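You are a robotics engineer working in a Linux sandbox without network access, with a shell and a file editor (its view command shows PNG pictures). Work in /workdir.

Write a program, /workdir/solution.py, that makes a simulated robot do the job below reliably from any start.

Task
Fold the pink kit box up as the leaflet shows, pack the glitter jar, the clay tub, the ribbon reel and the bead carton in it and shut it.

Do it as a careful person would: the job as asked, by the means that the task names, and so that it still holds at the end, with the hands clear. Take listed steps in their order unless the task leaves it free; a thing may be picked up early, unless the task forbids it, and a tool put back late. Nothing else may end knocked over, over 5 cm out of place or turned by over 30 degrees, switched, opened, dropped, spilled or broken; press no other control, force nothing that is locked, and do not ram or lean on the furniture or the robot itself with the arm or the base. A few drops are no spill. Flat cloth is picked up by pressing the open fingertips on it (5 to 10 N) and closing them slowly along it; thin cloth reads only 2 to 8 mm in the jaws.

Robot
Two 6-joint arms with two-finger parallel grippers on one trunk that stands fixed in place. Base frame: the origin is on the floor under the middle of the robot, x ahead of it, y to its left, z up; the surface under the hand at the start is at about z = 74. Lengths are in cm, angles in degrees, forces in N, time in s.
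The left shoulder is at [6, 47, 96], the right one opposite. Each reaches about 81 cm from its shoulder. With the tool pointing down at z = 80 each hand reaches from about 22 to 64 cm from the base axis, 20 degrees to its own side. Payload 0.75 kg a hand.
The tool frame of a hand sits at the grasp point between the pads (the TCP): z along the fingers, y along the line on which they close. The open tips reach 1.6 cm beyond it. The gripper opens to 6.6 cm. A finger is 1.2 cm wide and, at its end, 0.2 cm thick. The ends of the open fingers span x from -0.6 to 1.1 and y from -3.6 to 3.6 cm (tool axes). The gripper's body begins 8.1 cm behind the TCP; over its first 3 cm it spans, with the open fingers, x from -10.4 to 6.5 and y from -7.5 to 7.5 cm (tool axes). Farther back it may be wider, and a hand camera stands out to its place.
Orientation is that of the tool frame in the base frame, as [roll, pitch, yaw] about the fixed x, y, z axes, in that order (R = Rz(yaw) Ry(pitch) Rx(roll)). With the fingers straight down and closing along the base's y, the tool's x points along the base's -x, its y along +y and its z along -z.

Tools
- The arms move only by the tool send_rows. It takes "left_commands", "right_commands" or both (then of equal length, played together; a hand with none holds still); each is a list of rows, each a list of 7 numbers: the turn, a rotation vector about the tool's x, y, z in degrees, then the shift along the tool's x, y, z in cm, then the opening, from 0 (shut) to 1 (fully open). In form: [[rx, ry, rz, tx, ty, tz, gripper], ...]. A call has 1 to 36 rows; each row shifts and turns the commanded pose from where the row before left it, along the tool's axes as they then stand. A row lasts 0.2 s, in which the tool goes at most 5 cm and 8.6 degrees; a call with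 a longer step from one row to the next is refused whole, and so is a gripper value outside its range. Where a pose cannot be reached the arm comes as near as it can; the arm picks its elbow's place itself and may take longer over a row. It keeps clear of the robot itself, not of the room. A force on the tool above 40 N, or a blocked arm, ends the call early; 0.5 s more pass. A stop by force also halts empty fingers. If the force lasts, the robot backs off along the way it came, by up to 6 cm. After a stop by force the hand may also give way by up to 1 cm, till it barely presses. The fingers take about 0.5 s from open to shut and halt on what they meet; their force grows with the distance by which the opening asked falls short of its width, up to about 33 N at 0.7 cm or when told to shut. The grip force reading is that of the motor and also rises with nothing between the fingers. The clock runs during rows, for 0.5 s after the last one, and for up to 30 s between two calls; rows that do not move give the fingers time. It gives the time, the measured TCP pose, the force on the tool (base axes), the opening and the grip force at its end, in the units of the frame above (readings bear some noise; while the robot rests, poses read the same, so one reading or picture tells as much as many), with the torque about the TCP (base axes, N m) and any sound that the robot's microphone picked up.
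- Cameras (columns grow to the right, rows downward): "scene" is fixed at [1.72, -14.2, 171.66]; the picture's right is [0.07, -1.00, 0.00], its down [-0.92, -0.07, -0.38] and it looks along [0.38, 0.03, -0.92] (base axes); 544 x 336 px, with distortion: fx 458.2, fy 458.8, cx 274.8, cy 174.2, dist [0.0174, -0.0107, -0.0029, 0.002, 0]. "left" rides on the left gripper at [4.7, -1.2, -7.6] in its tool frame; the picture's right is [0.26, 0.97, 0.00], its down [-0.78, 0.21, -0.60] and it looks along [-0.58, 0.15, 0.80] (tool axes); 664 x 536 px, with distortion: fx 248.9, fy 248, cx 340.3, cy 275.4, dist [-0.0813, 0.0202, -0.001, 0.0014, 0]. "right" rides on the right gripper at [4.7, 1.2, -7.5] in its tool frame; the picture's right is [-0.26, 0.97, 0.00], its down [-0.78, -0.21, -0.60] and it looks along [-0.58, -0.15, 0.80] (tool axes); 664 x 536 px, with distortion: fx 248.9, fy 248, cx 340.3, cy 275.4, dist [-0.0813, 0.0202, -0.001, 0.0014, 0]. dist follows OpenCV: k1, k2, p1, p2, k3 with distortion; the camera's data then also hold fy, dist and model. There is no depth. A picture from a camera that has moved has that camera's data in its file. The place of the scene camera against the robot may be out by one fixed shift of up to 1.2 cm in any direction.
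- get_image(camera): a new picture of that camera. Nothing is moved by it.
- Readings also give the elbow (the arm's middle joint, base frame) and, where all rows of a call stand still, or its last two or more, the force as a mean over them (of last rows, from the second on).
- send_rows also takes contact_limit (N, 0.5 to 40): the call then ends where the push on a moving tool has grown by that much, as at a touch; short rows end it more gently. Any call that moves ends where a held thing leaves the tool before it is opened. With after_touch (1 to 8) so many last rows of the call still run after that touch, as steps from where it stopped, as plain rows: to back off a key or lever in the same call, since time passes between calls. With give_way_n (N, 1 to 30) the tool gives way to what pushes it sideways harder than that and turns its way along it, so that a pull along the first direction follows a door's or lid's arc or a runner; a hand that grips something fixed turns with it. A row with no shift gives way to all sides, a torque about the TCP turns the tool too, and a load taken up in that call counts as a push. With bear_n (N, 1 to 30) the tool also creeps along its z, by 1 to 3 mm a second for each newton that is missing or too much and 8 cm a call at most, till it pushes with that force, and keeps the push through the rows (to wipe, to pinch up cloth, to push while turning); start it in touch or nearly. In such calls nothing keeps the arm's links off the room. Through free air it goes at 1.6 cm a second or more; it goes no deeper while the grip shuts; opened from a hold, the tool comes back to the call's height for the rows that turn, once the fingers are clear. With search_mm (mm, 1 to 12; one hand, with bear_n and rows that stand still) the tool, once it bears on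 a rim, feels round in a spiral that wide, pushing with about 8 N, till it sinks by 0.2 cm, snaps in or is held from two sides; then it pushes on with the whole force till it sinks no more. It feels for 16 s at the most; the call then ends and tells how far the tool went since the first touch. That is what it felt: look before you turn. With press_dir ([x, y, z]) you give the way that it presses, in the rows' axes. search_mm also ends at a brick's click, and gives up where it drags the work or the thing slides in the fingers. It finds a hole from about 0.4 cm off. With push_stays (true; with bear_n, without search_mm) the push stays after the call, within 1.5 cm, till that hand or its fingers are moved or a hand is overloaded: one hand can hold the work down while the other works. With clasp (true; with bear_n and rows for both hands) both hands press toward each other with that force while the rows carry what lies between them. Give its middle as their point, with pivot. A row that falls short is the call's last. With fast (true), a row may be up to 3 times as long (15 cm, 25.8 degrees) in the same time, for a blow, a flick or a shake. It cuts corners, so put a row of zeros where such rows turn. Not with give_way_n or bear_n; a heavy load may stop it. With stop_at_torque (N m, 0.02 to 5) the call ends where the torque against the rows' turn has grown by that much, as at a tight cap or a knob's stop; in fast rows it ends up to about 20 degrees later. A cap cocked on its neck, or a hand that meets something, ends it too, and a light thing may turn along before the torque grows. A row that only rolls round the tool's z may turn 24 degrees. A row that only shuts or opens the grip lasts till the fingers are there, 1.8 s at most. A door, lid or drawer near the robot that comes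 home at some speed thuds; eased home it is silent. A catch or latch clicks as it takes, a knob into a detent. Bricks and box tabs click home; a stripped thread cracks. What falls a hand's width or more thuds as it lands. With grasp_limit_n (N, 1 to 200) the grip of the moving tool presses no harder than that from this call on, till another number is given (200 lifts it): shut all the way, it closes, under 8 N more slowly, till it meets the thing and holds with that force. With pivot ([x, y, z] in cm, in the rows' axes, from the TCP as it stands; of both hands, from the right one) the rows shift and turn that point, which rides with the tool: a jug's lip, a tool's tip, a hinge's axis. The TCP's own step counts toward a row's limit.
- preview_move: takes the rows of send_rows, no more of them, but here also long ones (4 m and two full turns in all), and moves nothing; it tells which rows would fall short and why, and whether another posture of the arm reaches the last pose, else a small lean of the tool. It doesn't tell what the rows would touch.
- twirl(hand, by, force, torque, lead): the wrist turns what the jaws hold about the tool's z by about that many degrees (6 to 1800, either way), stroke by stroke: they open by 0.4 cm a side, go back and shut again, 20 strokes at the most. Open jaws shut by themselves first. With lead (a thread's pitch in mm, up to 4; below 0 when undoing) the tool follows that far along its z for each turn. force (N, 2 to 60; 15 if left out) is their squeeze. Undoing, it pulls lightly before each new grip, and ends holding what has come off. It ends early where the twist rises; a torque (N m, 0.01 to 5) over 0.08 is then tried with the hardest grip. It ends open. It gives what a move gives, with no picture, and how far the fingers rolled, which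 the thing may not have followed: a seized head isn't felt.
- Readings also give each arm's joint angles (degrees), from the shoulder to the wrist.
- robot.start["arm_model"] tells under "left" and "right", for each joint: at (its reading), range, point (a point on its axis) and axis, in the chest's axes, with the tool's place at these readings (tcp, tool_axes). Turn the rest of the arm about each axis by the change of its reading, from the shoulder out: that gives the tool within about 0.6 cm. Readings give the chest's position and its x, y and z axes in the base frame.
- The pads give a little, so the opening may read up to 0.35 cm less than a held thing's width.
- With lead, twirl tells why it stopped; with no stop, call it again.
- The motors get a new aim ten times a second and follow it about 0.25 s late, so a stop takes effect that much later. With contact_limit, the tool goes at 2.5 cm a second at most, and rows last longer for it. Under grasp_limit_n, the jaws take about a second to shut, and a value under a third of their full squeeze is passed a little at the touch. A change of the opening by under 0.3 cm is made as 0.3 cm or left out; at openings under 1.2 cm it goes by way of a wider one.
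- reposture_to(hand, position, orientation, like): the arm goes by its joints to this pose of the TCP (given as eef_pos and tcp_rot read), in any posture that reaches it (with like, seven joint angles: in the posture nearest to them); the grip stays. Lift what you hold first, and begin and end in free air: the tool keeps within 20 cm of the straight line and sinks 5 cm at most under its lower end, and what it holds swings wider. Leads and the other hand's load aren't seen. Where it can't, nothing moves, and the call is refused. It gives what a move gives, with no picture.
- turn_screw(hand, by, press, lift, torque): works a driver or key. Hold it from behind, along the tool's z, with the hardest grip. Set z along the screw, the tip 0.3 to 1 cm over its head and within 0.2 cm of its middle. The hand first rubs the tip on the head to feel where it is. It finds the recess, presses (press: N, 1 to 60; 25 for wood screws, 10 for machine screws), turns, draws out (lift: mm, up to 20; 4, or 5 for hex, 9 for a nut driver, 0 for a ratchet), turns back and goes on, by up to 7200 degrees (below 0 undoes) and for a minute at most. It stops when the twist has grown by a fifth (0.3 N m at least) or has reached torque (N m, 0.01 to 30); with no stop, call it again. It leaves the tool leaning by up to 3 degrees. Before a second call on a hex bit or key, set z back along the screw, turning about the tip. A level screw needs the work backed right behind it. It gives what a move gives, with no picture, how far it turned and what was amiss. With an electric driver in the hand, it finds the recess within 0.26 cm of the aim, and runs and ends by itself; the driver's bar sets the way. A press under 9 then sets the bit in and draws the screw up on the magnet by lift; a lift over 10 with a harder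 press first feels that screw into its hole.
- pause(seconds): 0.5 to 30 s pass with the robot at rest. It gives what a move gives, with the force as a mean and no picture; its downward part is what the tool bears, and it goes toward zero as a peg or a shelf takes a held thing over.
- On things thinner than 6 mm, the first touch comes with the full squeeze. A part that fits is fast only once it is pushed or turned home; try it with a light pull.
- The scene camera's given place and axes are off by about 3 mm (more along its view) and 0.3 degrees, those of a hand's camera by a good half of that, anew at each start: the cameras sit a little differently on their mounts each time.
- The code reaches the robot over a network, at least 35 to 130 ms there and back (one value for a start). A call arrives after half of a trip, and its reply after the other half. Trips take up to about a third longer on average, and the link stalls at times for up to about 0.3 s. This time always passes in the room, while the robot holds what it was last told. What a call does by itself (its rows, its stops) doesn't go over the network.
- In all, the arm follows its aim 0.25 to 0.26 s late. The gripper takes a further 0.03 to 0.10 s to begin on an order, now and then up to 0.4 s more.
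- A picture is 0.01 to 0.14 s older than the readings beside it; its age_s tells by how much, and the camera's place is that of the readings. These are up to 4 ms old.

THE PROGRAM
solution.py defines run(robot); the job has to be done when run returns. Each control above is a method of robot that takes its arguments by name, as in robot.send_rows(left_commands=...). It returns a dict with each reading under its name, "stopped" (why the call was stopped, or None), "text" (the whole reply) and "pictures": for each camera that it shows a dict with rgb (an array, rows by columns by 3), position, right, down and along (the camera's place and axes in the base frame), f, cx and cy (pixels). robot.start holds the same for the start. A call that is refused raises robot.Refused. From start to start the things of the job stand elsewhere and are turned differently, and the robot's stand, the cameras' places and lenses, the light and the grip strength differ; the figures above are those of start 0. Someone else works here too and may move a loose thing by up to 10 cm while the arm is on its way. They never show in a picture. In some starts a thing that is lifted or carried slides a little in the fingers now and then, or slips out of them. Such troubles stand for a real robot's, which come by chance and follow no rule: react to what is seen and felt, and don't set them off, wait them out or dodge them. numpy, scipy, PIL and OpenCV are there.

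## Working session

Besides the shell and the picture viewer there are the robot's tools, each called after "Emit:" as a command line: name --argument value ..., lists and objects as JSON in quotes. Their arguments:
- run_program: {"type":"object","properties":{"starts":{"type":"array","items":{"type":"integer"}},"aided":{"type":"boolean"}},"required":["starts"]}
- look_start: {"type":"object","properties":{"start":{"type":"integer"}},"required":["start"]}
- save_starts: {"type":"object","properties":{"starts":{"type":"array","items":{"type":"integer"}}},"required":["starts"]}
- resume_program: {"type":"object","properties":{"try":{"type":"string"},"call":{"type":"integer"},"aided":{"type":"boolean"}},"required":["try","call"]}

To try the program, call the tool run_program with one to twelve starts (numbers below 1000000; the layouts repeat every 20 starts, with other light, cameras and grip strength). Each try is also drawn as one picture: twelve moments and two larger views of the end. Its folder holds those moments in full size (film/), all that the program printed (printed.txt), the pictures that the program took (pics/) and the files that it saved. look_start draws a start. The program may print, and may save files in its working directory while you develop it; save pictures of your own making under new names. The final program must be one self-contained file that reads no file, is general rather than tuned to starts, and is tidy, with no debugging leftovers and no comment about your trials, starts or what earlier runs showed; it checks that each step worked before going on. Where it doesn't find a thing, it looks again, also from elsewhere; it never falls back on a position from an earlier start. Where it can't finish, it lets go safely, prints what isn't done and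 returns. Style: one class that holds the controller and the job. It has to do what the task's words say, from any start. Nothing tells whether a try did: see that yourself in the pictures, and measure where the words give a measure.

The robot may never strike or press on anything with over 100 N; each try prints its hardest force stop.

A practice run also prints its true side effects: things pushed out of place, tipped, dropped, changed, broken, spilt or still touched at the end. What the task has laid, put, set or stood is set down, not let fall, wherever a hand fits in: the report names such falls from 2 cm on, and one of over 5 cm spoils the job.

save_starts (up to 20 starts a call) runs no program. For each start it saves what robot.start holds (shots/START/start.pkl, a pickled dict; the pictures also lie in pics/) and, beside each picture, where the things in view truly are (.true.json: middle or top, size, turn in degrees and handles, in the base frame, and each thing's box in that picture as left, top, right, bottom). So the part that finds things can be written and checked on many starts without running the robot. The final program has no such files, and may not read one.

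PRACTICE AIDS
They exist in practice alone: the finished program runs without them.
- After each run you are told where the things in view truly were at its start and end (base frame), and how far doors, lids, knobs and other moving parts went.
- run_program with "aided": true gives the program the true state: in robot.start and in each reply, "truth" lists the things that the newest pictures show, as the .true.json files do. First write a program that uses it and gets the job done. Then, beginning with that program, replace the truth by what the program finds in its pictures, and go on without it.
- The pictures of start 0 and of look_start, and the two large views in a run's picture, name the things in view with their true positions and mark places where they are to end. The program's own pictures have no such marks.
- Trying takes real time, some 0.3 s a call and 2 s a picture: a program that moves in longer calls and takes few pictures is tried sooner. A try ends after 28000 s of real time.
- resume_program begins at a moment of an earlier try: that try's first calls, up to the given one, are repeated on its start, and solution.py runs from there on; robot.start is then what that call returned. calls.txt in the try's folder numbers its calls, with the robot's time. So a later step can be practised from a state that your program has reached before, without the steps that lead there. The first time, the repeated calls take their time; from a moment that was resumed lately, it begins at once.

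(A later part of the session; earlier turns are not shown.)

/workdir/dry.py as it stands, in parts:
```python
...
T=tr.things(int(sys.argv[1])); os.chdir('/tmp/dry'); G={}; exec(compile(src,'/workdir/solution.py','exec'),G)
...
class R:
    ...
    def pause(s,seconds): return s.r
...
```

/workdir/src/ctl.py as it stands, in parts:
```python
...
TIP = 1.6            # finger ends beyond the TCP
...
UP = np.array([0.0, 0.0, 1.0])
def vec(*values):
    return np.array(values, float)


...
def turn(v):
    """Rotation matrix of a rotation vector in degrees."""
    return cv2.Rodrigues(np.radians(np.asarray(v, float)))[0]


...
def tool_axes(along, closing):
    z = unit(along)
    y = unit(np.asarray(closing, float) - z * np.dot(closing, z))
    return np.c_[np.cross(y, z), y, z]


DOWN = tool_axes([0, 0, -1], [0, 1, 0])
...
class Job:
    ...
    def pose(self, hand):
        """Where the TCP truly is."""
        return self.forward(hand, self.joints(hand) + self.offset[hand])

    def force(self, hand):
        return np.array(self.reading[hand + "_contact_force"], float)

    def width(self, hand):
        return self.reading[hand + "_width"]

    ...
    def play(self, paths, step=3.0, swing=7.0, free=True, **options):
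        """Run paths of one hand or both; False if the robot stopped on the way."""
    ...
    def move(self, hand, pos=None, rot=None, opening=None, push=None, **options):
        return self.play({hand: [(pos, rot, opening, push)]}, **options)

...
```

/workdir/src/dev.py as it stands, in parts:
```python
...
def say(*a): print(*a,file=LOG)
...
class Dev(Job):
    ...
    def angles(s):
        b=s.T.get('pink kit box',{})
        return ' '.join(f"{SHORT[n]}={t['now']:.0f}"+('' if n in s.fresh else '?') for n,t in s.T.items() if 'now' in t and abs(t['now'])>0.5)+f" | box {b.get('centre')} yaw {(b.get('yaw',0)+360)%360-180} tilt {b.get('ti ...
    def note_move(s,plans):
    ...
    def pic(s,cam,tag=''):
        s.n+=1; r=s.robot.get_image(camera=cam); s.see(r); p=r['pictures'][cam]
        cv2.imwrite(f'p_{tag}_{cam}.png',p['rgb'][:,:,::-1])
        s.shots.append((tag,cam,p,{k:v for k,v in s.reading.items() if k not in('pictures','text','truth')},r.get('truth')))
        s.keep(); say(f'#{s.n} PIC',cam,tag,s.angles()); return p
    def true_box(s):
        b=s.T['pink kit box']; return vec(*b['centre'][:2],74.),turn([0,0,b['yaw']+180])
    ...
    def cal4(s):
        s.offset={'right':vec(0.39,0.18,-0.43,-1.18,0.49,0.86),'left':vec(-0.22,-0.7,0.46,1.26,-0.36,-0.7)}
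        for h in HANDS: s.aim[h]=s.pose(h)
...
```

View /workdir/start0/pics/000_scene.png

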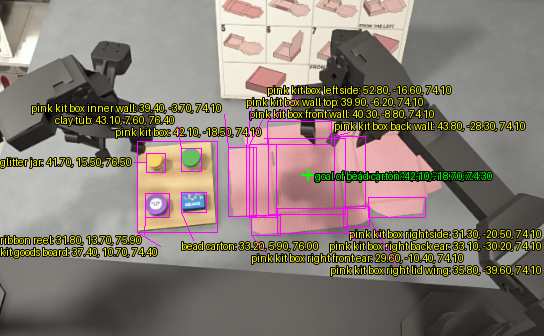

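```bash
cd /workdir && ./lg 016 | grep TRIAL | cut -c1-220; cat runs/016*/calls.txt | head -8; python3 - <<'E'
import pickle,numpy as np
d=pickle.load(open('shots/4/start.pkl','rb'))
print(d['arm_model']['right'])
E
```

```text
TRIAL cmd 0 got -0.0 edge z -0.00 tip 4.43 -0.00 slip -0.00 inner -1.58 0.28 w 6.02 N 8.5 Fz 19.4 t 12.1
TRIAL cmd 4 got 2.2 edge z 0.17 tip 4.50 0.18 slip 0.01 inner -1.21 0.28 w 5.71 N 12.9 Fz 21.6 t 13.0
TRIAL cmd 8 got 5.3 edge z 0.42 tip 4.47 0.41 slip -0.00 inner -1.24 0.27 w 5.71 N 11.9 Fz 19.3 t 13.8
TRIAL cmd 12 got 8.8 edge z 0.69 tip 4.40 0.69 slip -0.00 inner -1.27 0.28 w 5.68 N 11.2 Fz 20.6 t 14.6
TRIAL cmd 15 got 10.4 edge z 0.81 tip 4.44 0.88 slip 0.07 inner -1.13 0.29 w 5.6 N 12.0 Fz 21.9 t 15.9
TRIAL cmd 18 got 12.8 edge z 1.00 tip 4.36 1.07 slip 0.08 inner -1.16 0.32 w 5.57 N 12.3 Fz 19.1 t 16.7
TRIAL cmd 21 got 15.7 edge z 1.22 tip 4.31 1.28 slip 0.06 inner -1.14 0.30 w 5.54 N 10.7 Fz 20.2 t 17.5
TRIAL cmd 24 got 1.6 edge z 0.13 tip 3.89 1.34 slip 1.21 inner -1.07 0.30 w 5.07 N 0.1 Fz 21.2 t 18.2
TRIAL side 13 25 1.4 after LS=2 | box [34.6 -13.8 74.2] yaw -2.0 tilt 0
TRIAL cmd 0 got 1.6 edge z 0.13 tip 4.44 0.00 slip -0.13 inner -0.81 0.29 w 5.26 N 8.9 Fz 24.2 t 24.5
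TRIAL cmd 4 got 2.9 edge z 0.23 tip 4.46 0.12 slip -0.11 inner -0.41 0.28 w 4.87 N 4.1 Fz 23.3 t 25.3
TRIAL cmd 8 got 5.5 edge z 0.43 tip 4.44 0.32 slip -0.11 inner -0.43 0.28 w 4.87 N 3.0 Fz 23.2 t 26.1
TRIAL cmd 12 got 8.3 edge z 0.65 tip 4.46 0.55 slip -0.10 inner -0.37 0.29 w 4.84 N 3.2 Fz 22.5 t 26.9
TRIAL cmd 15 got 10.1 edge z 0.79 tip 4.40 0.67 slip -0.12 inner -0.42 0.27 w 4.84 N 2.9 Fz 22.4 t 27.7
TRIAL cmd 18 got 12.7 edge z 0.99 tip 4.38 0.89 slip -0.10 inner -0.40 0.29 w 4.82 N 2.4 Fz 24.4 t 28.4
TRIAL cmd 21 got 14.8 edge z 1.15 tip 4.36 1.04 slip -0.11 inner -0.40 0.29 w 4.82 N 1.9 Fz 23.7 t 29.3
TRIAL cmd 24 got 17.2 edge z 1.33 tip 4.32 1.25 slip -0.08 inner -0.41 0.30 w 4.82 N 1.8 Fz 24.9 t 30.1
TRIAL cmd 27 got 19.5 edge z 1.50 tip 4.33 1.40 slip -0.10 inner -0.33 0.29 w 4.79 N 1.1 Fz 24.7 t 31.0
TRIAL cmd 30 got 21.7 edge z 1.66 tip 4.23 1.60 slip -0.06 inner -0.38 0.32 w 4.79 N 0.8 Fz 23.2 t 31.9
TRIAL cmd 35 got 25.6 edge z 1.94 tip 4.14 1.88 slip -0.06 inner -0.35 0.31 w 4.76 N 0.2 Fz 25.9 t 32.7
TRIAL cmd 40 got 29.6 edge z 2.22 tip 3.97 2.20 slip -0.02 inner -0.36 0.33 w 4.73 N 0.1 Fz 26.3 t 33.5
TRIAL cmd 45 got 32.2 edge z 2.40 tip 3.95 2.50 slip 0.10 inner -0.23 0.38 w 4.7 N 0.0 Fz 27.3 t 34.3
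TRIAL side 18 27 1.4 after LS=10 | box [32.5 -13.3 74.2] yaw -4.0 tilt 0
TRIAL left side 90 0 64.6 Fx -8.8 LS=26 | box [31.7 -13.6 74.1] yaw -6.0 tilt 0
TRIAL left side 90 5 101.0 Fx -2.9 LS=46 | box [31.4 -13.8 74.1] yaw -8.0 tilt 0
TRIAL left side 90 20 105.4 Fx -2.9 LS=45 | box [31.4 -13.8 74.1] yaw -8.0 tilt 0
TRIAL left side 130 0 133.7 Fx -3.1 LS=70 | box [31.4 -13.8 74.1] yaw -8.0 tilt 0
TRIAL left side 150 0 137.8 Fx -4.1 LS=75 LFE=-1 LBE=-1 | box [31.4 -13.8 74.1] yaw -8.0 tilt 0
TRIAL left side 150 10 140.8 Fx -4.0 LS=84 LBE=-1 | box [31.4 -13.8 74.1] yaw -8.0 tilt 0
TRIAL left side 170 0 142.7 Fx -5.0 LS=84 LFE=-6 LBE=-6 | box [31.4 -13.8 74.1] yaw -8.0 tilt 0
1 1.6 s send_rows
2 5.0 s send_rows
3 5.0 s get_image
4 8.8 s send_rows
5 10.2 s send_rows
6 11.1 s send_rows
7 12.1 s send_rows
8 13.0 s send_rows
{'at': [60.55, 16.21, 0.0, 66.7, 0.05, 98.03, 60.27], 'range': [[-175.0, 175.0], [-104.0, 70.0], [0.0, 0.0], [2.0, 178.0], [-175.0, 175.0], [-105.0, 126.0], [-175.0, 175.0]], 'point': [[6.0, -47.0, -4.8], [6.0, -47.0, 0.0], [6.0, -47.0, 0.0], [12.93, -34.73, 27.15], [22.69, -17.45, 29.62], [27.56, -8.8, 30.85], [27.47, -8.95, 20.38]], 'axis': [[0.0, 0.0, 1.0], [-0.8708, 0.4916, 0.0], [0.0, 0.0, 0.0], [-0.8708, 0.4916, 0.0], [0.4879, 0.8641, 0.1235], [-0.8709, 0.4915, 0.0009], [-0.0088, -0.0138, -0.9999]], 'slides': [False, False, False, False, False, False, False], 'tcp': [27.4, -9.08, 10.88], 'tool_axes': [[-1.0, -0.0041, 0.008], [-0.0043, 0.9999, -0.0137], [-0.008, -0.0138, -0.9999]]}
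```

```bash
cd /workdir && cat > e.py <<'E'
def trial(c,key,edge,out,L,flip,lim=10,press=25,a0=-3,inset=6.2,short=1.0,ths=(6,12,18),hold=0,lim2=None,tag='',side=0,sink=0):
    h='right'; o,B=c.true_box(); u=B@vec(*out,0); ax=np.cross(u,UP); e=o+B@vec(*edge,0); base=e-u*inset
    d=inset-L
    def at(z,ang,w):
        R=turn(ax*ang)@turn(u*side)@tool_axes(-UP,u*flip)
        return base+UP*z+R@vec(0,flip*w/2,-TIP),R,w
    P=vec(0,0,-press); log=[]
    def rep(t):
        p,R=c.pose(h); w=c.width(h); o,B=c.true_box(); H=o+B@vec(*edge,0)-u*L
        a=p+R@vec(0,flip*w/2,TIP)-H; b=p+R@vec(0,-flip*w/2,TIP)-H; th=c.T[key]['now']
        say(f'TRIAL   {t}: got {th:.1f} edge z {L*np.sin(np.radians(th)):.2f} outer {a@u:.2f} {a[2]:.2f} inner {b@u:.2f} {b[2]:.2f} w {w} N {c.reading[h+"_finger_force"]} Fz {c.force(h)[2]} ear {c.T[key.replace("side","back ear")]["now"]}')
    c.move(h,*at(4,a0,6.6)); c.move(h,*at(.8,a0,6.6),step=1)
    c.move(h,*at(.3,a0-sink,6.6),push=P,free=False,step=.3); rep('down')
    c.move(h,*at(.3,a0-sink,inset)[:2],inset-short,push=P,free=False,grasp_limit_n=lim,step=.1); rep('shut')
    w0=c.width(h); kw={}
    if lim2: kw=dict(grasp_limit_n=lim2)
    for th in ths:
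        t=np.radians(th); x,z=d+L*np.cos(t),L*np.sin(t); w=np.hypot(x,z); ang=np.degrees(np.arctan2(z-.3,x))
        c.move(h,*at(.3,ang,w)[:2],inset-short,P,free=False,swing=3,**kw); rep(th); kw={}
        if th>8 and c.T[key]['now']<2: break
    else:
        if hold: c.reading=c.robot.pause(seconds=hold); c.note_move({h:0}); rep('held')
    p,R=c.aim[h]
    c.play({h:[(p+UP*0.8+u*.3,R,c.grip[h]),(p+UP*1.0+u*.3,R,6.6),(p+UP*5+u*1,tool_axes(-UP,u*flip))]},free=False)
    say('TRIAL',tag,'set',c.T[key]['now'],c.angles())
    return c.T[key]['now']
def exp(c):
    c.cal4(); c.move('left',[30,25,95],DOWN); c.move('right',[25,-48,100],DOWN); c.pic('scene','s')
    c.move('right',[40,-20,90],tool_axes(-UP,[-1,0,0]))
    A=dict(key='left side',out=(1,0),L=4.5,flip=-1)
    trial(c,edge=(13.16,-2),lim=16,lim2=3,sink=2.5,tag='sink2.5',ths=(6,12,18),**A)
    trial(c,edge=(13.16,-2),lim=16,lim2=3,sink=1.5,side=6,tag='sink1.5 side',ths=(6,12,18),**A)
    trial(c,edge=(13.16,-2),lim=10,hold=10,tag='creep',ths=(6,12,17),**A)
    A=dict(key='right side',out=(-1,0),L=4.5,flip=1)
    trial(c,edge=(-12.97,-8.5),lim=22,press=12,inset=5.6,short=2.4,a0=-1,tag='gap',ths=(6,12,18,24,30),**A)
E
./mk && python3 dry.py 4 0
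```

```text
dry ok
```

Emit:
run_program --starts '[4]' --aided true

```text
start 4: the program ran to its end; ended at 54 s after 34 calls; force stops 0; side effects: none; picture: runs/017_start4/film.png
truly, at the start (base frame, cm): pink kit box middle [35.5, -13.9, 74.1], turned -180.0 degrees; glitter jar middle [39.1, 19.3, 76.5], turned -94.0 degrees; pink kit box inside top [35.5, -14.1, 74.3], turned -180.0 degrees; clay tub middle [38.5, 11.3, 76.4], turned -94.0 degrees; ribbon reel middle [29.1, 20.0, 75.9], turned -94.0 degrees; bead carton middle [28.5, 12.1, 76.0], turned -94.0 degrees; kit goods board middle [33.8, 15.7, 74.4], turned -94.0 degrees; pink kit box right side middle [24.6, -14.0, 74.1], turned to 0.0 degrees (shut 90.0, open 0.0); pink kit box right front ear middle [24.5, -3.8, 74.1], turned to -0.0 degrees (shut 90.0, open 0.0); pink kit box front wall middle [35.4, -4.0, 74.1], turned to -0.0 degrees (shut 90.0, open 0.0); pink kit box inner wall middle [35.4, 1.2, 74.1], turned to 0.0 degrees (shut 90.0, open 0.0); pink kit box wall top middle [35.4, -1.4, 74.1], turned to -0.0 degrees (shut 90.0, open 0.0); pink kit box right back ear middle [24.6, -23.8, 74.1], turned to 0.0 degrees (shut 90.0, open 0.0); pink kit box back wall middle [35.5, -23.8, 74.1], turned to -0.0 degrees (shut 90.0, open 0.0); pink kit box left side middle [46.4, -13.8, 74.1], turned to 0.0 degrees (shut 90.0, open 0.0); pink kit box left front ear middle [46.3, -3.6, 74.1], turned to -0.0 degrees (shut 90.0, open 0.0)
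truly, at the end (base frame, cm): pink kit box middle [33.5, -14.4, 74.2], turned 179.0 degrees; glitter jar middle [39.1, 19.3, 76.5], turned -94.0 degrees; pink kit box inside top [33.5, -14.6, 74.3], turned 179.0 degrees; clay tub middle [38.5, 11.3, 76.4], turned -94.0 degrees; ribbon reel middle [29.1, 20.0, 75.9], turned -94.0 degrees; bead carton middle [28.5, 12.1, 76.0], turned -94.0 degrees; pink kit box right back ear middle [22.3, -24.0, 74.2], turned to 0.0 degrees (shut 90.0, open 0.0); pink kit box right side middle [22.5, -14.2, 74.2], turned to 0.0 degrees (shut 90.0, open 0.0); pink kit box back wall middle [33.2, -24.3, 74.2], turned to 0.0 degrees (shut 90.0, open 0.0); pink kit box right lid wing middle [23.1, -33.8, 74.2], turned to 0.0 degrees (shut 90.0, open 0.0); pink kit box lid middle [33.0, -33.7, 74.2], turned to -0.0 degrees (shut 90.0, open 0.0); pink kit box right front ear middle [22.8, -4.0, 74.2], turned to 0.0 degrees (shut 90.0, open 0.0); pink kit box left back ear middle [44.1, -24.5, 74.2], turned to 0.0 degrees (shut 90.0, open 0.0); pink kit box front wall middle [33.7, -4.5, 74.2], turned to 0.0 degrees (shut 90.0, open 0.0); pink kit box lid flap middle [32.8, -42.7, 74.1], turned to 0.0 degrees (shut 90.0, open 0.0); pink kit box left side middle [44.4, -14.6, 74.2], turned to 2.3 degrees (shut 90.0, open 0.0)
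truly, parts that move: pink kit box right side turns from 90 (shut) to 0 (open) degrees: 0 at the start, 0 to 0 on the way, 0 at the end; pink kit box right front ear turns from 90 (shut) to 0 (open) degrees: -0 at the start, -0 to -0 on the way, 0 at the end; pink kit box front wall turns from 90 (shut) to 0 (open) degrees: -0 at the start, -0 to -0 on the way, 0 at the end; pink kit box inner wall turns from 90 (shut) to 0 (open) degrees: 0 at the start, 0 to 0 on the way, -0 at the end; pink kit box wall top turns from 90 (shut) to 0 (open) degrees: -0 at the start, -0 to -0 on the way, -0 at the end; pink kit box right back ear turns from 90 (shut) to 0 (open) degrees: 0 at the start, 0 to 0 on the way, 0 at the end; pink kit box back wall turns from 90 (shut) to 0 (open) degrees: -0 at the start, -0 to -0 on the way, 0 at the end; pink kit box left side turns from 90 (shut) to 0 (open) degrees: 0 at the start, 0 to 14.9 on the way, 2.3 at the end
```

```bash
cd /workdir && ./lg 017 | grep TRIAL | cut -c1-220
```

```text
TRIAL down: got 0.0 edge z 0.00 outer 4.72 -0.05 inner -1.69 0.56 w 6.44 N 0.0 Fz 29.1 ear 0.0
TRIAL shut: got 0.0 edge z 0.00 outer 4.70 -0.03 inner -0.68 0.37 w 5.4 N 0.6 Fz 20.2 ear 0.0
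TRIAL 6: got 0.0 edge z 0.00 outer 4.77 0.43 inner -0.43 0.30 w 5.21 N 0.1 Fz 18.0 ear 0.0
TRIAL 12: got 0.0 edge z 0.00 outer 4.75 0.72 inner -0.44 0.28 w 5.21 N 0.1 Fz 17.6 ear 0.0
TRIAL sink2.5 set 0.0 | box [34.5 -14.1 74.1] yaw 0.0 tilt 0
TRIAL down: got 0.0 edge z 0.00 outer 4.59 0.05 inner -1.80 0.53 w 6.41 N 0.0 Fz 30.9 ear 0.0
TRIAL shut: got 0.0 edge z 0.00 outer 4.51 0.04 inner -0.77 0.33 w 5.29 N 0.0 Fz 21.5 ear 0.0
TRIAL 6: got 0.1 edge z 0.01 outer 4.49 0.53 inner -0.75 0.38 w 5.24 N 0.0 Fz 15.0 ear 0.0
TRIAL 12: got 0.1 edge z 0.01 outer 4.47 0.87 inner -0.74 0.37 w 5.24 N 0.1 Fz 14.9 ear 0.0
TRIAL sink1.5 side set 0.1 | box [34.0 -14.3 74.2] yaw 0.0 tilt 0
TRIAL down: got 0.1 edge z 0.01 outer 4.78 -0.04 inner -1.65 0.28 w 6.44 N 0.1 Fz 29.6 ear 0.0
TRIAL shut: got 0.5 edge z 0.04 outer 4.42 0.03 inner -1.54 0.28 w 5.96 N 8.6 Fz 17.7 ear 0.0
TRIAL 6: got 5.7 edge z 0.45 outer 4.52 0.46 inner -1.36 0.29 w 5.88 N 7.7 Fz 15.7 ear 0.0
TRIAL 12: got 10.5 edge z 0.82 outer 4.36 0.82 inner -1.44 0.29 w 5.82 N 8.4 Fz 15.2 ear 0.0
TRIAL 17: got 14.9 edge z 1.16 outer 4.39 1.16 inner -1.34 0.30 w 5.8 N 7.7 Fz 17.9 ear 0.0
TRIAL held: got 14.9 edge z 1.16 outer 4.37 1.18 inner -1.34 0.32 w 5.77 N 9.5 Fz 17.3 ear 0.0
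TRIAL creep set 2.3 LS=2 | box [33.5 -14.4 74.2] yaw -1.0 tilt 0
TRIAL down: got 0.0 edge z 0.00 outer 4.65 4.10 inner -1.93 4.26 w 6.58 N 0.0 Fz -2.0 ear 0.0
TRIAL shut: got 0.0 edge z 0.00 outer 4.65 4.10 inner -1.93 4.26 w 6.58 N 0.0 Fz -2.3 ear 0.0
TRIAL 6: got 0.0 edge z 0.00 outer 3.06 4.12 inner -0.30 4.22 w 3.36 N 0.2 Fz -2.2 ear 0.0
TRIAL 12: got 0.0 edge z 0.00 outer 3.40 0.75 inner 0.06 0.38 w 3.36 N 0.1 Fz 0.6 ear 0.0
TRIAL gap set 0.0 LS=2 | box [33.5 -14.4 74.2] yaw -1.0 tilt 0
```

```bash
cd /workdir && ./lg 017 26 34 | cut -c1-420; grep -n "#2[7-9]" -A0 runs/017*/log.txt | cut -c1-600
```

```text
#26 t=44.4 r at [43.7 -16.75 76.33] err [-0.02 -0.45 -0.06] [1. 1. -1.2] F [5.9 2.8 17.3] w 5.77 9.5 ||LS=15 | box [33.8 -14.4 74.1] yaw -1.0 tilt 0
TRIAL held: got 14.9 edge z 1.16 outer 4.37 1.18 inner -1.34 0.32 w 5.77 N 9.5 Fz 17.3 ear 0.0
#27 t=45.7 r at [44.94 -16.52 81.55] err [0.22 -0.22 0.16] [0.1 -0.2 -0.1] F [-3.8 -3.5 1.0] w 6.58 0.0 ||LS=2 | box [33.5 -14.4 74.2] yaw -1.0 tilt 0
TRIAL creep set 2.3 LS=2 | box [33.5 -14.4 74.2] yaw -1.0 tilt 0
#28 t=47.9 r at [23.56 -22.2 79.83] err [0.9 0.51 0.29] [0.7 -0.3 0.1] F [2.8 3.7 -2.2] w 6.58 0.0 ["right hand out of reach approached as far as the arm can: row 8 (row 8: the arm would meet the robot's body; short by 0.9 cm and 0.0 degrees)"] ||LS=2 | box [3
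#29 t=48.7 r at [23.5 -22.28 79.78] err [0.84 0.43 3.44] [0.7 -0.3 0.1] F [2.9 3.3 -2.3] w 6.58 0.2 ["right hand out of reach approached as far as the arm can: row 1 (row 1: the arm would meet the robot's body; short by 1.3 cm and 1.0 degrees)"] ||LS=2 | box [
#30 t=49.5 r at [23.49 -22.29 79.78] err [0.83 0.42 3.94] [0.7 -0.4 0.1] F [1.9 3.7 -2.0] w 6.58 0.0 ["right hand out of reach approached as far as the arm can: row 1 (row 1: the arm would meet the robot's body; short by 0.8 cm and 1.0 degrees)"] ||LS=2 | box 
TRIAL down: got 0.0 edge z 0.00 outer 4.65 4.10 inner -1.93 4.26 w 6.58 N 0.0 Fz -2.0 ear 0.0
#31 t=50.3 r at [23.49 -22.3 79.78] err [0.3 0.38 3.53] [0.7 -0.4 0.1] F [2.4 3.9 -2.3] w 6.58 0.0 ["right hand out of reach approached as far as the arm can: row 1 (row 1: the arm would meet the robot's body; short by 0.8 cm and 0.0 degrees)"] ||LS=2 | box [3
TRIAL shut: got 0.0 edge z 0.00 outer 4.65 4.10 inner -1.93 4.26 w 6.58 N 0.0 Fz -2.3 ear 0.0
#32 t=51.6 r at [23.47 -22.27 79.77] err [0.23 0.45 3.78] [0.7 -3.4 -0. ] F [0.7 0.3 -2.2] w 3.36 0.2 ["right hand out of reach approached as far as the arm can: row 1 (row 1: the arm would meet the robot's body; short by 2.7 cm and 2.0 degrees)"] ||LS=2 | box
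TRIAL 6: got 0.0 edge z 0.00 outer 3.06 4.12 inner -0.30 4.22 w 3.36 N 0.2 Fz -2.2 ear 0.0
#33 t=52.8 r at [23.32 -23.17 76.15] err [-0.07 -0.45 -0.05] [-0.5 -0.1 0.5] F [-3.5 -2.7 0.6] w 3.36 0.1 ||LS=2? | box [33.5 -14.4 74.2] yaw -1.0 tilt 0
TRIAL 12: got 0.0 edge z 0.00 outer 3.40 0.75 inner 0.06 0.38 w 3.36 N 0.1 Fz 0.6 ear 0.0
#34 t=54.0 r at [23.22 -22.69 77.78] err [0.83 0.01 -3.43] [0.9 5.4 0. ] F [-2.0 -1.7 1.9] w 6.58 0.0 ["stopped in row 4 (right hand): the arm was blocked (arm near the robot's body); the commanded pose is now the measured one"] ||LS=2 | box [33.5 -14.4 74.2] 
TRIAL gap set 0.0 LS=2 | box [33.5 -14.4 74.2] yaw -1.0 tilt 0

68:#27 t=45.7 r at [ 44.94 -16.52  81.55] err [ 0.22 -0.22  0.16] [ 0.1 -0.2 -0.1] F [-3.8, -3.5, 1.0] w 6.58 0.0 
--
71:#28 t=47.9 r at [ 23.56 -22.2   79.83] err [0.9  0.51 0.29] [ 0.7 -0.3  0.1] F [2.8, 3.7, -2.2] w 6.58 0.0 ["right hand out of reach, approached as far as the arm can: row 8 (row 8: the arm would meet the robot's body; short by 0.9 cm and 0.0 degrees)"]
--
73:#29 t=48.7 r at [ 23.5  -22.28  79.78] err [0.84 0.43 3.44] [ 0.7 -0.3  0.1] F [2.9, 3.3, -2.3] w 6.58 0.2 ["right hand out of reach, approached as far as the arm can: row 1 (row 1: the arm would meet the robot's body; short by 1.3 cm and 1.0 degrees)"]
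```

View /workdir/runs/017_start4/film.png

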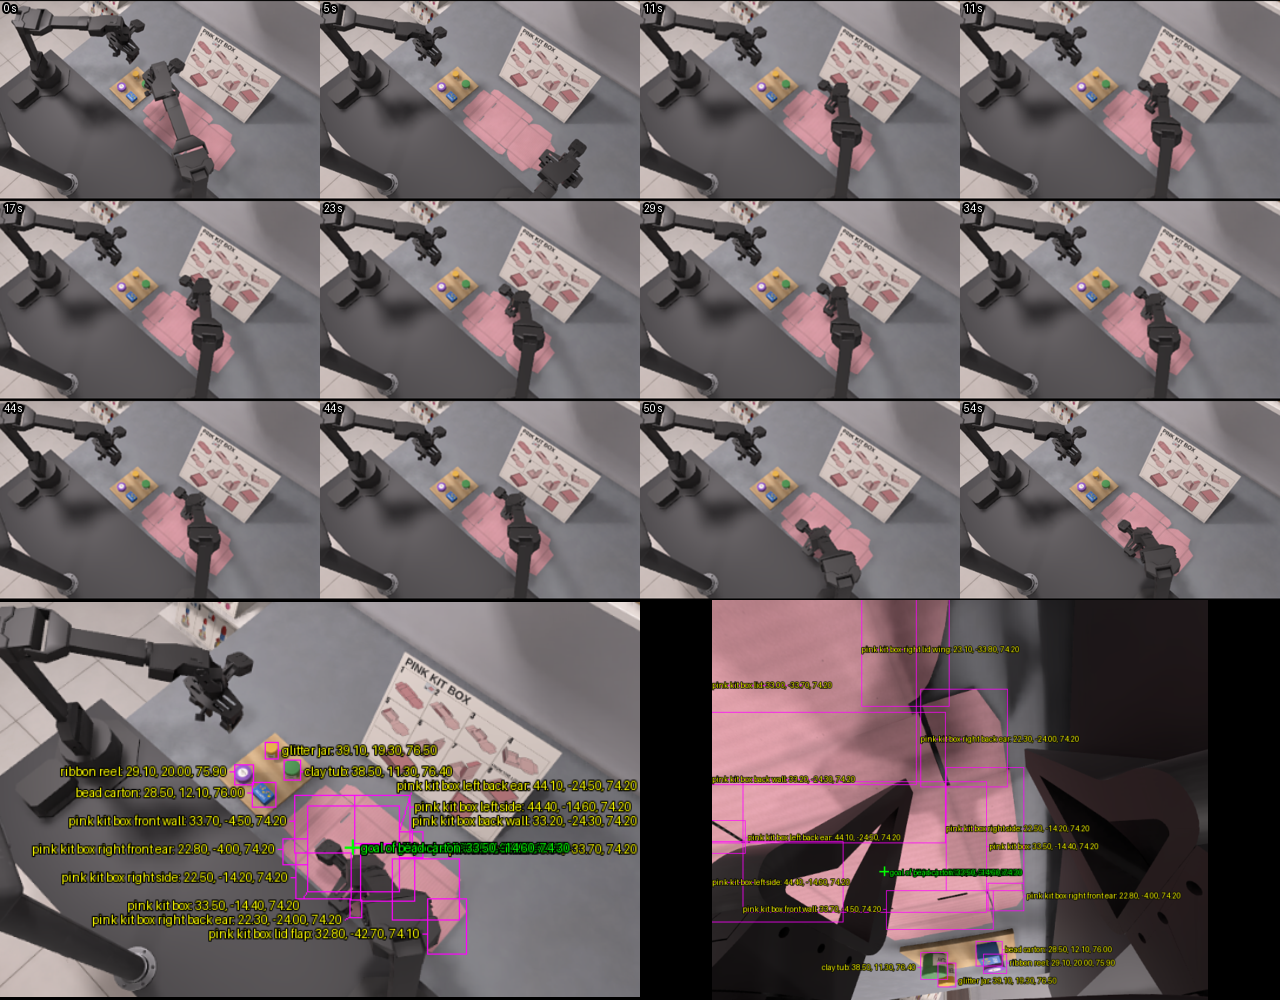

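```bash
cd /workdir && python3 - <<'E'
s=open('e.py').read()
open('ex.py','a').write(s[:s.index('def exp')])
E
cat > e.py <<'E'
def exp(c):
    c.cal4(); c.move('left',[30,25,95],DOWN); c.move('right',[25,-48,100],DOWN); c.pic('scene','s')
    c.move('right',[28,-20,90],tool_axes(-UP,[-1,0,0]))
    A=dict(key='right side',out=(-1,0),L=4.5,flip=1)
    trial(c,edge=(-12.97,-8.5),lim=22,press=12,inset=5.6,short=2.4,a0=-1,tag='gap',ths=(6,12,18,24,30),**A)
    A=dict(key='left side',out=(1,0),L=4.5,flip=-1)
    trial(c,edge=(13.16,-2),lim=12,hold=10,tag='creep',ths=(6,12,16),short=1.4,**A)
    trial(c,edge=(13.16,-2),lim=4,press=15,tag='hooked',ths=(6,12,18,24,30,40,50),short=.7,**A)
E
./mk && python3 dry.py 4 0
```

```text
dry ok
```

Emit:
run_program --starts '[4]' --aided true

```text
start 4: the program ran to its end; ended at 52 s after 32 calls; force stops 0; side effects: none; picture: runs/018_start4/film.png
truly, at the start (base frame, cm): pink kit box middle [35.5, -13.9, 74.1], turned -180.0 degrees; glitter jar middle [39.1, 19.3, 76.5], turned -94.0 degrees; pink kit box inside top [35.5, -14.1, 74.3], turned -180.0 degrees; clay tub middle [38.5, 11.3, 76.4], turned -94.0 degrees; ribbon reel middle [29.1, 20.0, 75.9], turned -94.0 degrees; bead carton middle [28.5, 12.1, 76.0], turned -94.0 degrees; kit goods board middle [33.8, 15.7, 74.4], turned -94.0 degrees; pink kit box right side middle [24.6, -14.0, 74.1], turned to 0.0 degrees (shut 90.0, open 0.0); pink kit box right front ear middle [24.5, -3.8, 74.1], turned to -0.0 degrees (shut 90.0, open 0.0); pink kit box front wall middle [35.4, -4.0, 74.1], turned to -0.0 degrees (shut 90.0, open 0.0); pink kit box inner wall middle [35.4, 1.2, 74.1], turned to 0.0 degrees (shut 90.0, open 0.0);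 pink kit box wall top middle [35.4, -1.4, 74.1], turned to -0.0 degrees (shut 90.0, open 0.0); pink kit box right back ear middle [24.6, -23.8, 74.1], turned to 0.0 degrees (shut 90.0, open 0.0); pink kit box back wall middle [35.5, -23.8, 74.1], turned to -0.0 degrees (shut 90.0, open 0.0); pink kit box left side middle [46.4, -13.8, 74.1], turned to 0.0 degrees (shut 90.0, open 0.0); pink kit box left front ear middle [46.3, -3.6, 74.1], turned to -0.0 degrees (shut 90.0, open 0.0)
truly, at the end (base frame, cm): pink kit box middle [34.6, -14.0, 74.2], turned 179.0 degrees; glitter jar middle [39.1, 19.3, 76.5], turned -94.0 degrees; pink kit box inside top [34.6, -14.1, 74.3], turned 179.0 degrees; clay tub middle [38.5, 11.3, 76.4], turned -94.0 degrees; ribbon reel middle [29.1, 20.0, 75.9], turned -94.0 degrees; bead carton middle [28.5, 12.1, 76.0], turned -94.0 degrees; pink kit box left side middle [45.5, -14.1, 74.3], turned to 2.7 degrees (shut 90.0, open 0.0); pink kit box left back ear middle [45.4, -24.0, 74.3], turned to 0.0 degrees (shut 90.0, open 0.0); pink kit box left front ear middle [45.7, -4.0, 74.3], turned to 0.0 degrees (shut 90.0, open 0.0); pink kit box back wall middle [34.5, -23.9, 74.2], turned to 0.1 degrees (shut 90.0, open 0.0); pink kit box front wall middle [34.8, -4.0, 74.2], turned to 0.0 degrees (shut 90.0, open 0.0); leaflet middle [65.4, -17.8, 87.3], turned -89.0 degrees; pink kit box wall top middle [34.8, -1.4, 74.2], turned to -0.0 degrees (shut 90.0, open 0.0); pink kit box left lid wing middle [44.2, -33.7, 74.2], turned to 0.0 degrees (shut 90.0, open 0.0); pink kit box inner wall middle [34.9, 1.1, 74.2], turned to -0.0 degrees (shut 90.0, open 0.0); pink kit box lid middle [34.3, -33.3, 74.2], turned to -0.1 degrees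 (shut 90.0, open 0.0)
truly, parts that move: pink kit box right side turns from 90 (shut) to 0 (open) degrees: 0 at the start, 0 to 0 on the way, 0 at the end; pink kit box right front ear turns from 90 (shut) to 0 (open) degrees: -0 at the start, -0 to -0 on the way, -0 at the end; pink kit box front wall turns from 90 (shut) to 0 (open) degrees: -0 at the start, -0 to -0 on the way, 0 at the end; pink kit box inner wall turns from 90 (shut) to 0 (open) degrees: 0 at the start, 0 to 0 on the way, -0 at the end; pink kit box wall top turns from 90 (shut) to 0 (open) degrees: -0 at the start, -0 to -0 on the way, -0 at the end; pink kit box right back ear turns from 90 (shut) to 0 (open) degrees: 0 at the start, 0 to 0 on the way, 0 at the end; pink kit box back wall turns from 90 (shut) to 0 (open) degrees: -0 at the start, -0 to 0.1 on the way, 0.1 at the end; pink kit box left side turns from 90 (shut) to 0 (open) degrees: 0 at the start, 0 to 15.4 on the way, 2.7 at the end
```

```bash
cd /workdir && ./lg 018 | grep TRIAL | cut -c1-220
```

```text
TRIAL down: got 0.0 edge z 0.00 outer 5.54 0.77 inner -1.07 0.90 w 6.61 N 0.0 Fz 2.4 ear 0.0
TRIAL shut: got 0.0 edge z 0.00 outer 5.42 0.72 inner -0.77 0.82 w 6.19 N 0.1 Fz 1.5 ear 0.0
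TRIAL 6: got 0.0 edge z 0.00 outer 3.92 0.73 inner 0.67 0.79 w 3.25 N 0.0 Fz 1.0 ear 0.0
TRIAL 12: got 0.0 edge z 0.00 outer 3.93 0.72 inner 0.68 0.78 w 3.25 N 0.0 Fz 1.1 ear 0.0
TRIAL gap set 0.0 | box [35.5 -13.9 74.1] yaw 0.0 tilt 0
TRIAL down: got 0.0 edge z 0.00 outer 4.59 -0.04 inner -1.87 0.26 w 6.47 N 0.0 Fz 36.6 ear 0.0
TRIAL shut: got 0.0 edge z 0.00 outer 4.45 -0.02 inner -1.73 0.28 w 6.19 N 9.5 Fz 25.2 ear 0.0
TRIAL 6: got 6.3 edge z 0.49 outer 4.40 0.47 inner -1.72 0.28 w 6.13 N 10.3 Fz 22.8 ear 0.0
TRIAL 12: got 11.8 edge z 0.92 outer 4.44 0.91 inner -1.63 0.30 w 6.1 N 9.6 Fz 22.3 ear 0.0
TRIAL 16: got 15.4 edge z 1.20 outer 4.38 1.16 inner -1.63 0.27 w 6.08 N 9.6 Fz 21.6 ear 0.0
TRIAL held: got 15.3 edge z 1.19 outer 4.34 1.18 inner -1.65 0.30 w 6.05 N 9.4 Fz 22.3 ear 0.0
TRIAL creep set 2.9 LS=3 | box [35.2 -13.9 74.2] yaw 0.0 tilt 0
TRIAL down: got 2.9 edge z 0.23 outer 4.88 -0.01 inner -1.55 0.33 w 6.44 N 0.0 Fz 21.2 ear 0.0
TRIAL shut: got 2.9 edge z 0.23 outer 4.49 0.03 inner -1.10 0.29 w 5.6 N 3.3 Fz 14.7 ear 0.0
TRIAL 6: got 8.3 edge z 0.65 outer 4.46 0.45 inner -1.11 0.29 w 5.57 N 2.7 Fz 11.8 ear 0.0
TRIAL 12: got 12.8 edge z 1.00 outer 4.42 0.82 inner -1.10 0.29 w 5.54 N 2.3 Fz 12.7 ear 0.0
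TRIAL 18: got 3.4 edge z 0.27 outer 4.26 1.23 inner -1.09 0.31 w 5.43 N 0.1 Fz 12.1 ear 0.0
TRIAL 24: got 2.7 edge z 0.21 outer 4.13 1.64 inner -1.08 0.34 w 5.38 N 0.1 Fz 10.0 ear 0.0
TRIAL 30: got 2.7 edge z 0.21 outer 4.03 2.03 inner -1.07 0.33 w 5.38 N 0.0 Fz 10.6 ear 0.0
TRIAL 40: got 2.7 edge z 0.21 outer 3.79 2.69 inner -1.01 0.36 w 5.35 N 0.1 Fz 10.2 ear 0.0
TRIAL 50: got 2.7 edge z 0.21 outer 3.45 3.36 inner -0.97 0.43 w 5.32 N 0.0 Fz 13.3 ear 0.0
TRIAL hooked set 2.7 LS=3 | box [34.6 -14.0 74.2] yaw -1.0 tilt 0
```

```bash
cd /workdir && grep -n "reach\|stopped" runs/018*/log.txt | cut -c1-330 | head -4; cat > e.py <<'E'
def exp(c):
    c.cal4(); c.move('left',[30,25,95],DOWN); c.move('right',[25,-48,100],DOWN); c.pic('scene','s')
    c.move('right',[40,-20,90],tool_axes(-UP,[-1,0,0]))
    A=dict(key='left side',out=(1,0),L=4.3,flip=-1)
    trial(c,edge=(12.97,-8.5),lim=24,press=14,inset=5.6,short=2.4,a0=-1,tag='gap',ths=(6,12,18,24,30,36,42),**A)
E
./mk && python3 dry.py 4 0
```

```text
12:#7 t=11.9 r at [ 24.76 -22.23  76.44] err [-0.04  0.17  0.59] [ 0.4 -0.1  0. ] F [0.4, 0.4, 2.4] w 6.61 0.0 ["right hand out of reach, approached as far as the arm can: row 1 (row 1: the arm would meet the robot's body; short by 0.7 cm and 1.0 degrees)"]
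15:#8 t=13.2 r at [ 24.67 -22.34  76.37] err [-0.63  0.06  0.52] [ 0.1  0.1 -0.2] F [-0.1, -0.8, 1.5] w 6.19 0.1 ["right hand out of reach, approached as far as the arm can: row 1 (row 1: the arm would meet the robot's body; short by 0.6 cm and 1.0 degrees)"]
18:#9 t=14.5 r at [ 24.71 -22.37  76.36] err [-0.68  0.03  0.37] [-0.  -2.8 -0.3] F [0.2, 0.3, 1.0] w 3.25 0.0 ["right hand out of reach, approached as far as the arm can: row 1 (row 1: the arm would meet the robot's body; short by 1.2 cm and 4.0 degrees)"]
21:#10 t=15.3 r at [ 24.7  -22.38  76.35] err [-0.85  0.02  0.14] [-0.1 -7.6 -0.2] F [0.3, 0.7, 1.1] w 3.25 0.0 ["right hand out of reach, approached as far as the arm can: row 1 (row 1: the arm would meet the robot's body; short by 0.5 cm and 3.0 degrees)"]
dry ok
```

Emit:
run_program --starts '[4]' --aided true

```text
start 4: the program ran to its end; ended at 24 s after 16 calls; force stops 0; side effects: none; picture: runs/019_start4/film.png
truly, at the start (base frame, cm): pink kit box middle [35.5, -13.9, 74.1], turned -180.0 degrees; glitter jar middle [39.1, 19.3, 76.5], turned -94.0 degrees; pink kit box inside top [35.5, -14.1, 74.3], turned -180.0 degrees; clay tub middle [38.5, 11.3, 76.4], turned -94.0 degrees; ribbon reel middle [29.1, 20.0, 75.9], turned -94.0 degrees; bead carton middle [28.5, 12.1, 76.0], turned -94.0 degrees; kit goods board middle [33.8, 15.7, 74.4], turned -94.0 degrees; pink kit box right side middle [24.6, -14.0, 74.1], turned to 0.0 degrees (shut 90.0, open 0.0); pink kit box right front ear middle [24.5, -3.8, 74.1], turned to -0.0 degrees (shut 90.0, open 0.0); pink kit box front wall middle [35.4, -4.0, 74.1], turned to -0.0 degrees (shut 90.0, open 0.0); pink kit box inner wall middle [35.4, 1.2, 74.1],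 turned to 0.0 degrees (shut 90.0, open 0.0); pink kit box wall top middle [35.4, -1.4, 74.1], turned to -0.0 degrees (shut 90.0, open 0.0); pink kit box right back ear middle [24.6, -23.8, 74.1], turned to 0.0 degrees (shut 90.0, open 0.0); pink kit box back wall middle [35.5, -23.8, 74.1], turned to -0.0 degrees (shut 90.0, open 0.0); pink kit box left side middle [46.4, -13.8, 74.1], turned to 0.0 degrees (shut 90.0, open 0.0); pink kit box left front ear middle [46.3, -3.6, 74.1], turned to -0.0 degrees (shut 90.0, open 0.0)
truly, at the end (base frame, cm): pink kit box middle [33.8, -13.6, 74.2], turned 177.0 degrees; glitter jar middle [39.1, 19.3, 76.5], turned -94.0 degrees; pink kit box inside top [33.8, -13.8, 74.3], turned 177.0 degrees; clay tub middle [38.5, 11.3, 76.4], turned -94.0 degrees; ribbon reel middle [29.1, 20.0, 75.9], turned -94.0 degrees; bead carton middle [28.5, 12.1, 76.0], turned -94.0 degrees; pink kit box left back ear middle [44.1, -24.0, 74.3], turned to 0.1 degrees (shut 90.0, open 0.0); pink kit box left side middle [44.7, -14.2, 74.3], turned to 4.2 degrees (shut 90.0, open 0.0); pink kit box left lid wing middle [42.7, -33.7, 74.2], turned to 0.0 degrees (shut 90.0, open 0.0); pink kit box back wall middle [33.3, -23.5, 74.2], turned to -0.0 degrees (shut 90.0, open 0.0); pink kit box lid middle [32.8, -32.9, 74.1], turned to 0.0 degrees (shut 90.0, open 0.0); leaflet middle [65.4, -17.8, 87.3], turned -89.0 degrees; pink kit box left front ear middle [45.2, -4.0, 74.3], turned to -0.0 degrees (shut 90.0, open 0.0); kit goods board middle [33.8, 15.7, 74.4], turned -94.0 degrees; pink kit box front wall middle [34.3, -3.7, 74.2], turned to -0.0 degrees (shut 90.0, open 0.0); pink kit box lid flap middle [32.3, -41.8, 74.1], turned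 to 0.0 degrees (shut 90.0, open 0.0)
truly, parts that move: pink kit box right side turns from 90 (shut) to 0 (open) degrees: 0 at the start, 0 to 0 on the way, 0 at the end; pink kit box right front ear turns from 90 (shut) to 0 (open) degrees: -0 at the start, -0 to -0 on the way, -0 at the end; pink kit box front wall turns from 90 (shut) to 0 (open) degrees: -0 at the start, -0 to -0 on the way, -0 at the end; pink kit box inner wall turns from 90 (shut) to 0 (open) degrees: 0 at the start, 0 to 0 on the way, 0 at the end; pink kit box wall top turns from 90 (shut) to 0 (open) degrees: -0 at the start, -0 to -0 on the way, -0 at the end; pink kit box right back ear turns from 90 (shut) to 0 (open) degrees: 0 at the start, 0 to 0.1 on the way, 0.1 at the end; pink kit box back wall turns from 90 (shut) to 0 (open) degrees: -0 at the start, -0 to -0 on the way, -0 at the end; pink kit box left side turns from 90 (shut) to 0 (open) degrees: 0 at the start, 0 to 21 on the way, 4.2 at the end
```

```bash
cd /workdir && ./lg 019 | grep TRIAL | cut -c1-220
```

```text
TRIAL down: got 0.0 edge z 0.00 outer 5.17 0.11 inner -1.44 0.27 w 6.61 N 0.1 Fz 20.5 ear 0.0
TRIAL shut: got 1.9 edge z 0.14 outer 4.24 0.23 inner 0.43 0.27 w 3.81 N 21.8 Fz 10.5 ear -0.2
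TRIAL 6: got 3.5 edge z 0.26 outer 4.23 0.38 inner 0.42 0.30 w 3.81 N 22.0 Fz 10.3 ear -0.3
TRIAL 12: got 7.6 edge z 0.57 outer 4.27 0.65 inner 0.48 0.30 w 3.81 N 21.2 Fz 8.6 ear -0.5
TRIAL 18: got 12.1 edge z 0.90 outer 4.22 0.99 inner 0.46 0.33 w 3.81 N 21.5 Fz 8.1 ear -0.9
TRIAL 24: got 16.2 edge z 1.20 outer 4.21 1.29 inner 0.52 0.35 w 3.81 N 22.3 Fz 7.8 ear -1.2
TRIAL 30: got 21.0 edge z 1.54 outer 4.12 1.62 inner 0.53 0.36 w 3.81 N 21.5 Fz 8.0 ear -1.6
TRIAL 36: got 4.2 edge z 0.31 outer 3.30 1.46 inner 0.45 0.22 w 3.11 N 0.0 Fz 3.3 ear -0.3
TRIAL 42: got 4.2 edge z 0.31 outer 3.13 1.63 inner 0.45 0.18 w 3.05 N 0.0 Fz 5.5 ear -0.1
TRIAL gap set 4.2 LS=4 | box [33.8 -13.6 74.2] yaw -3.0 tilt 0
```

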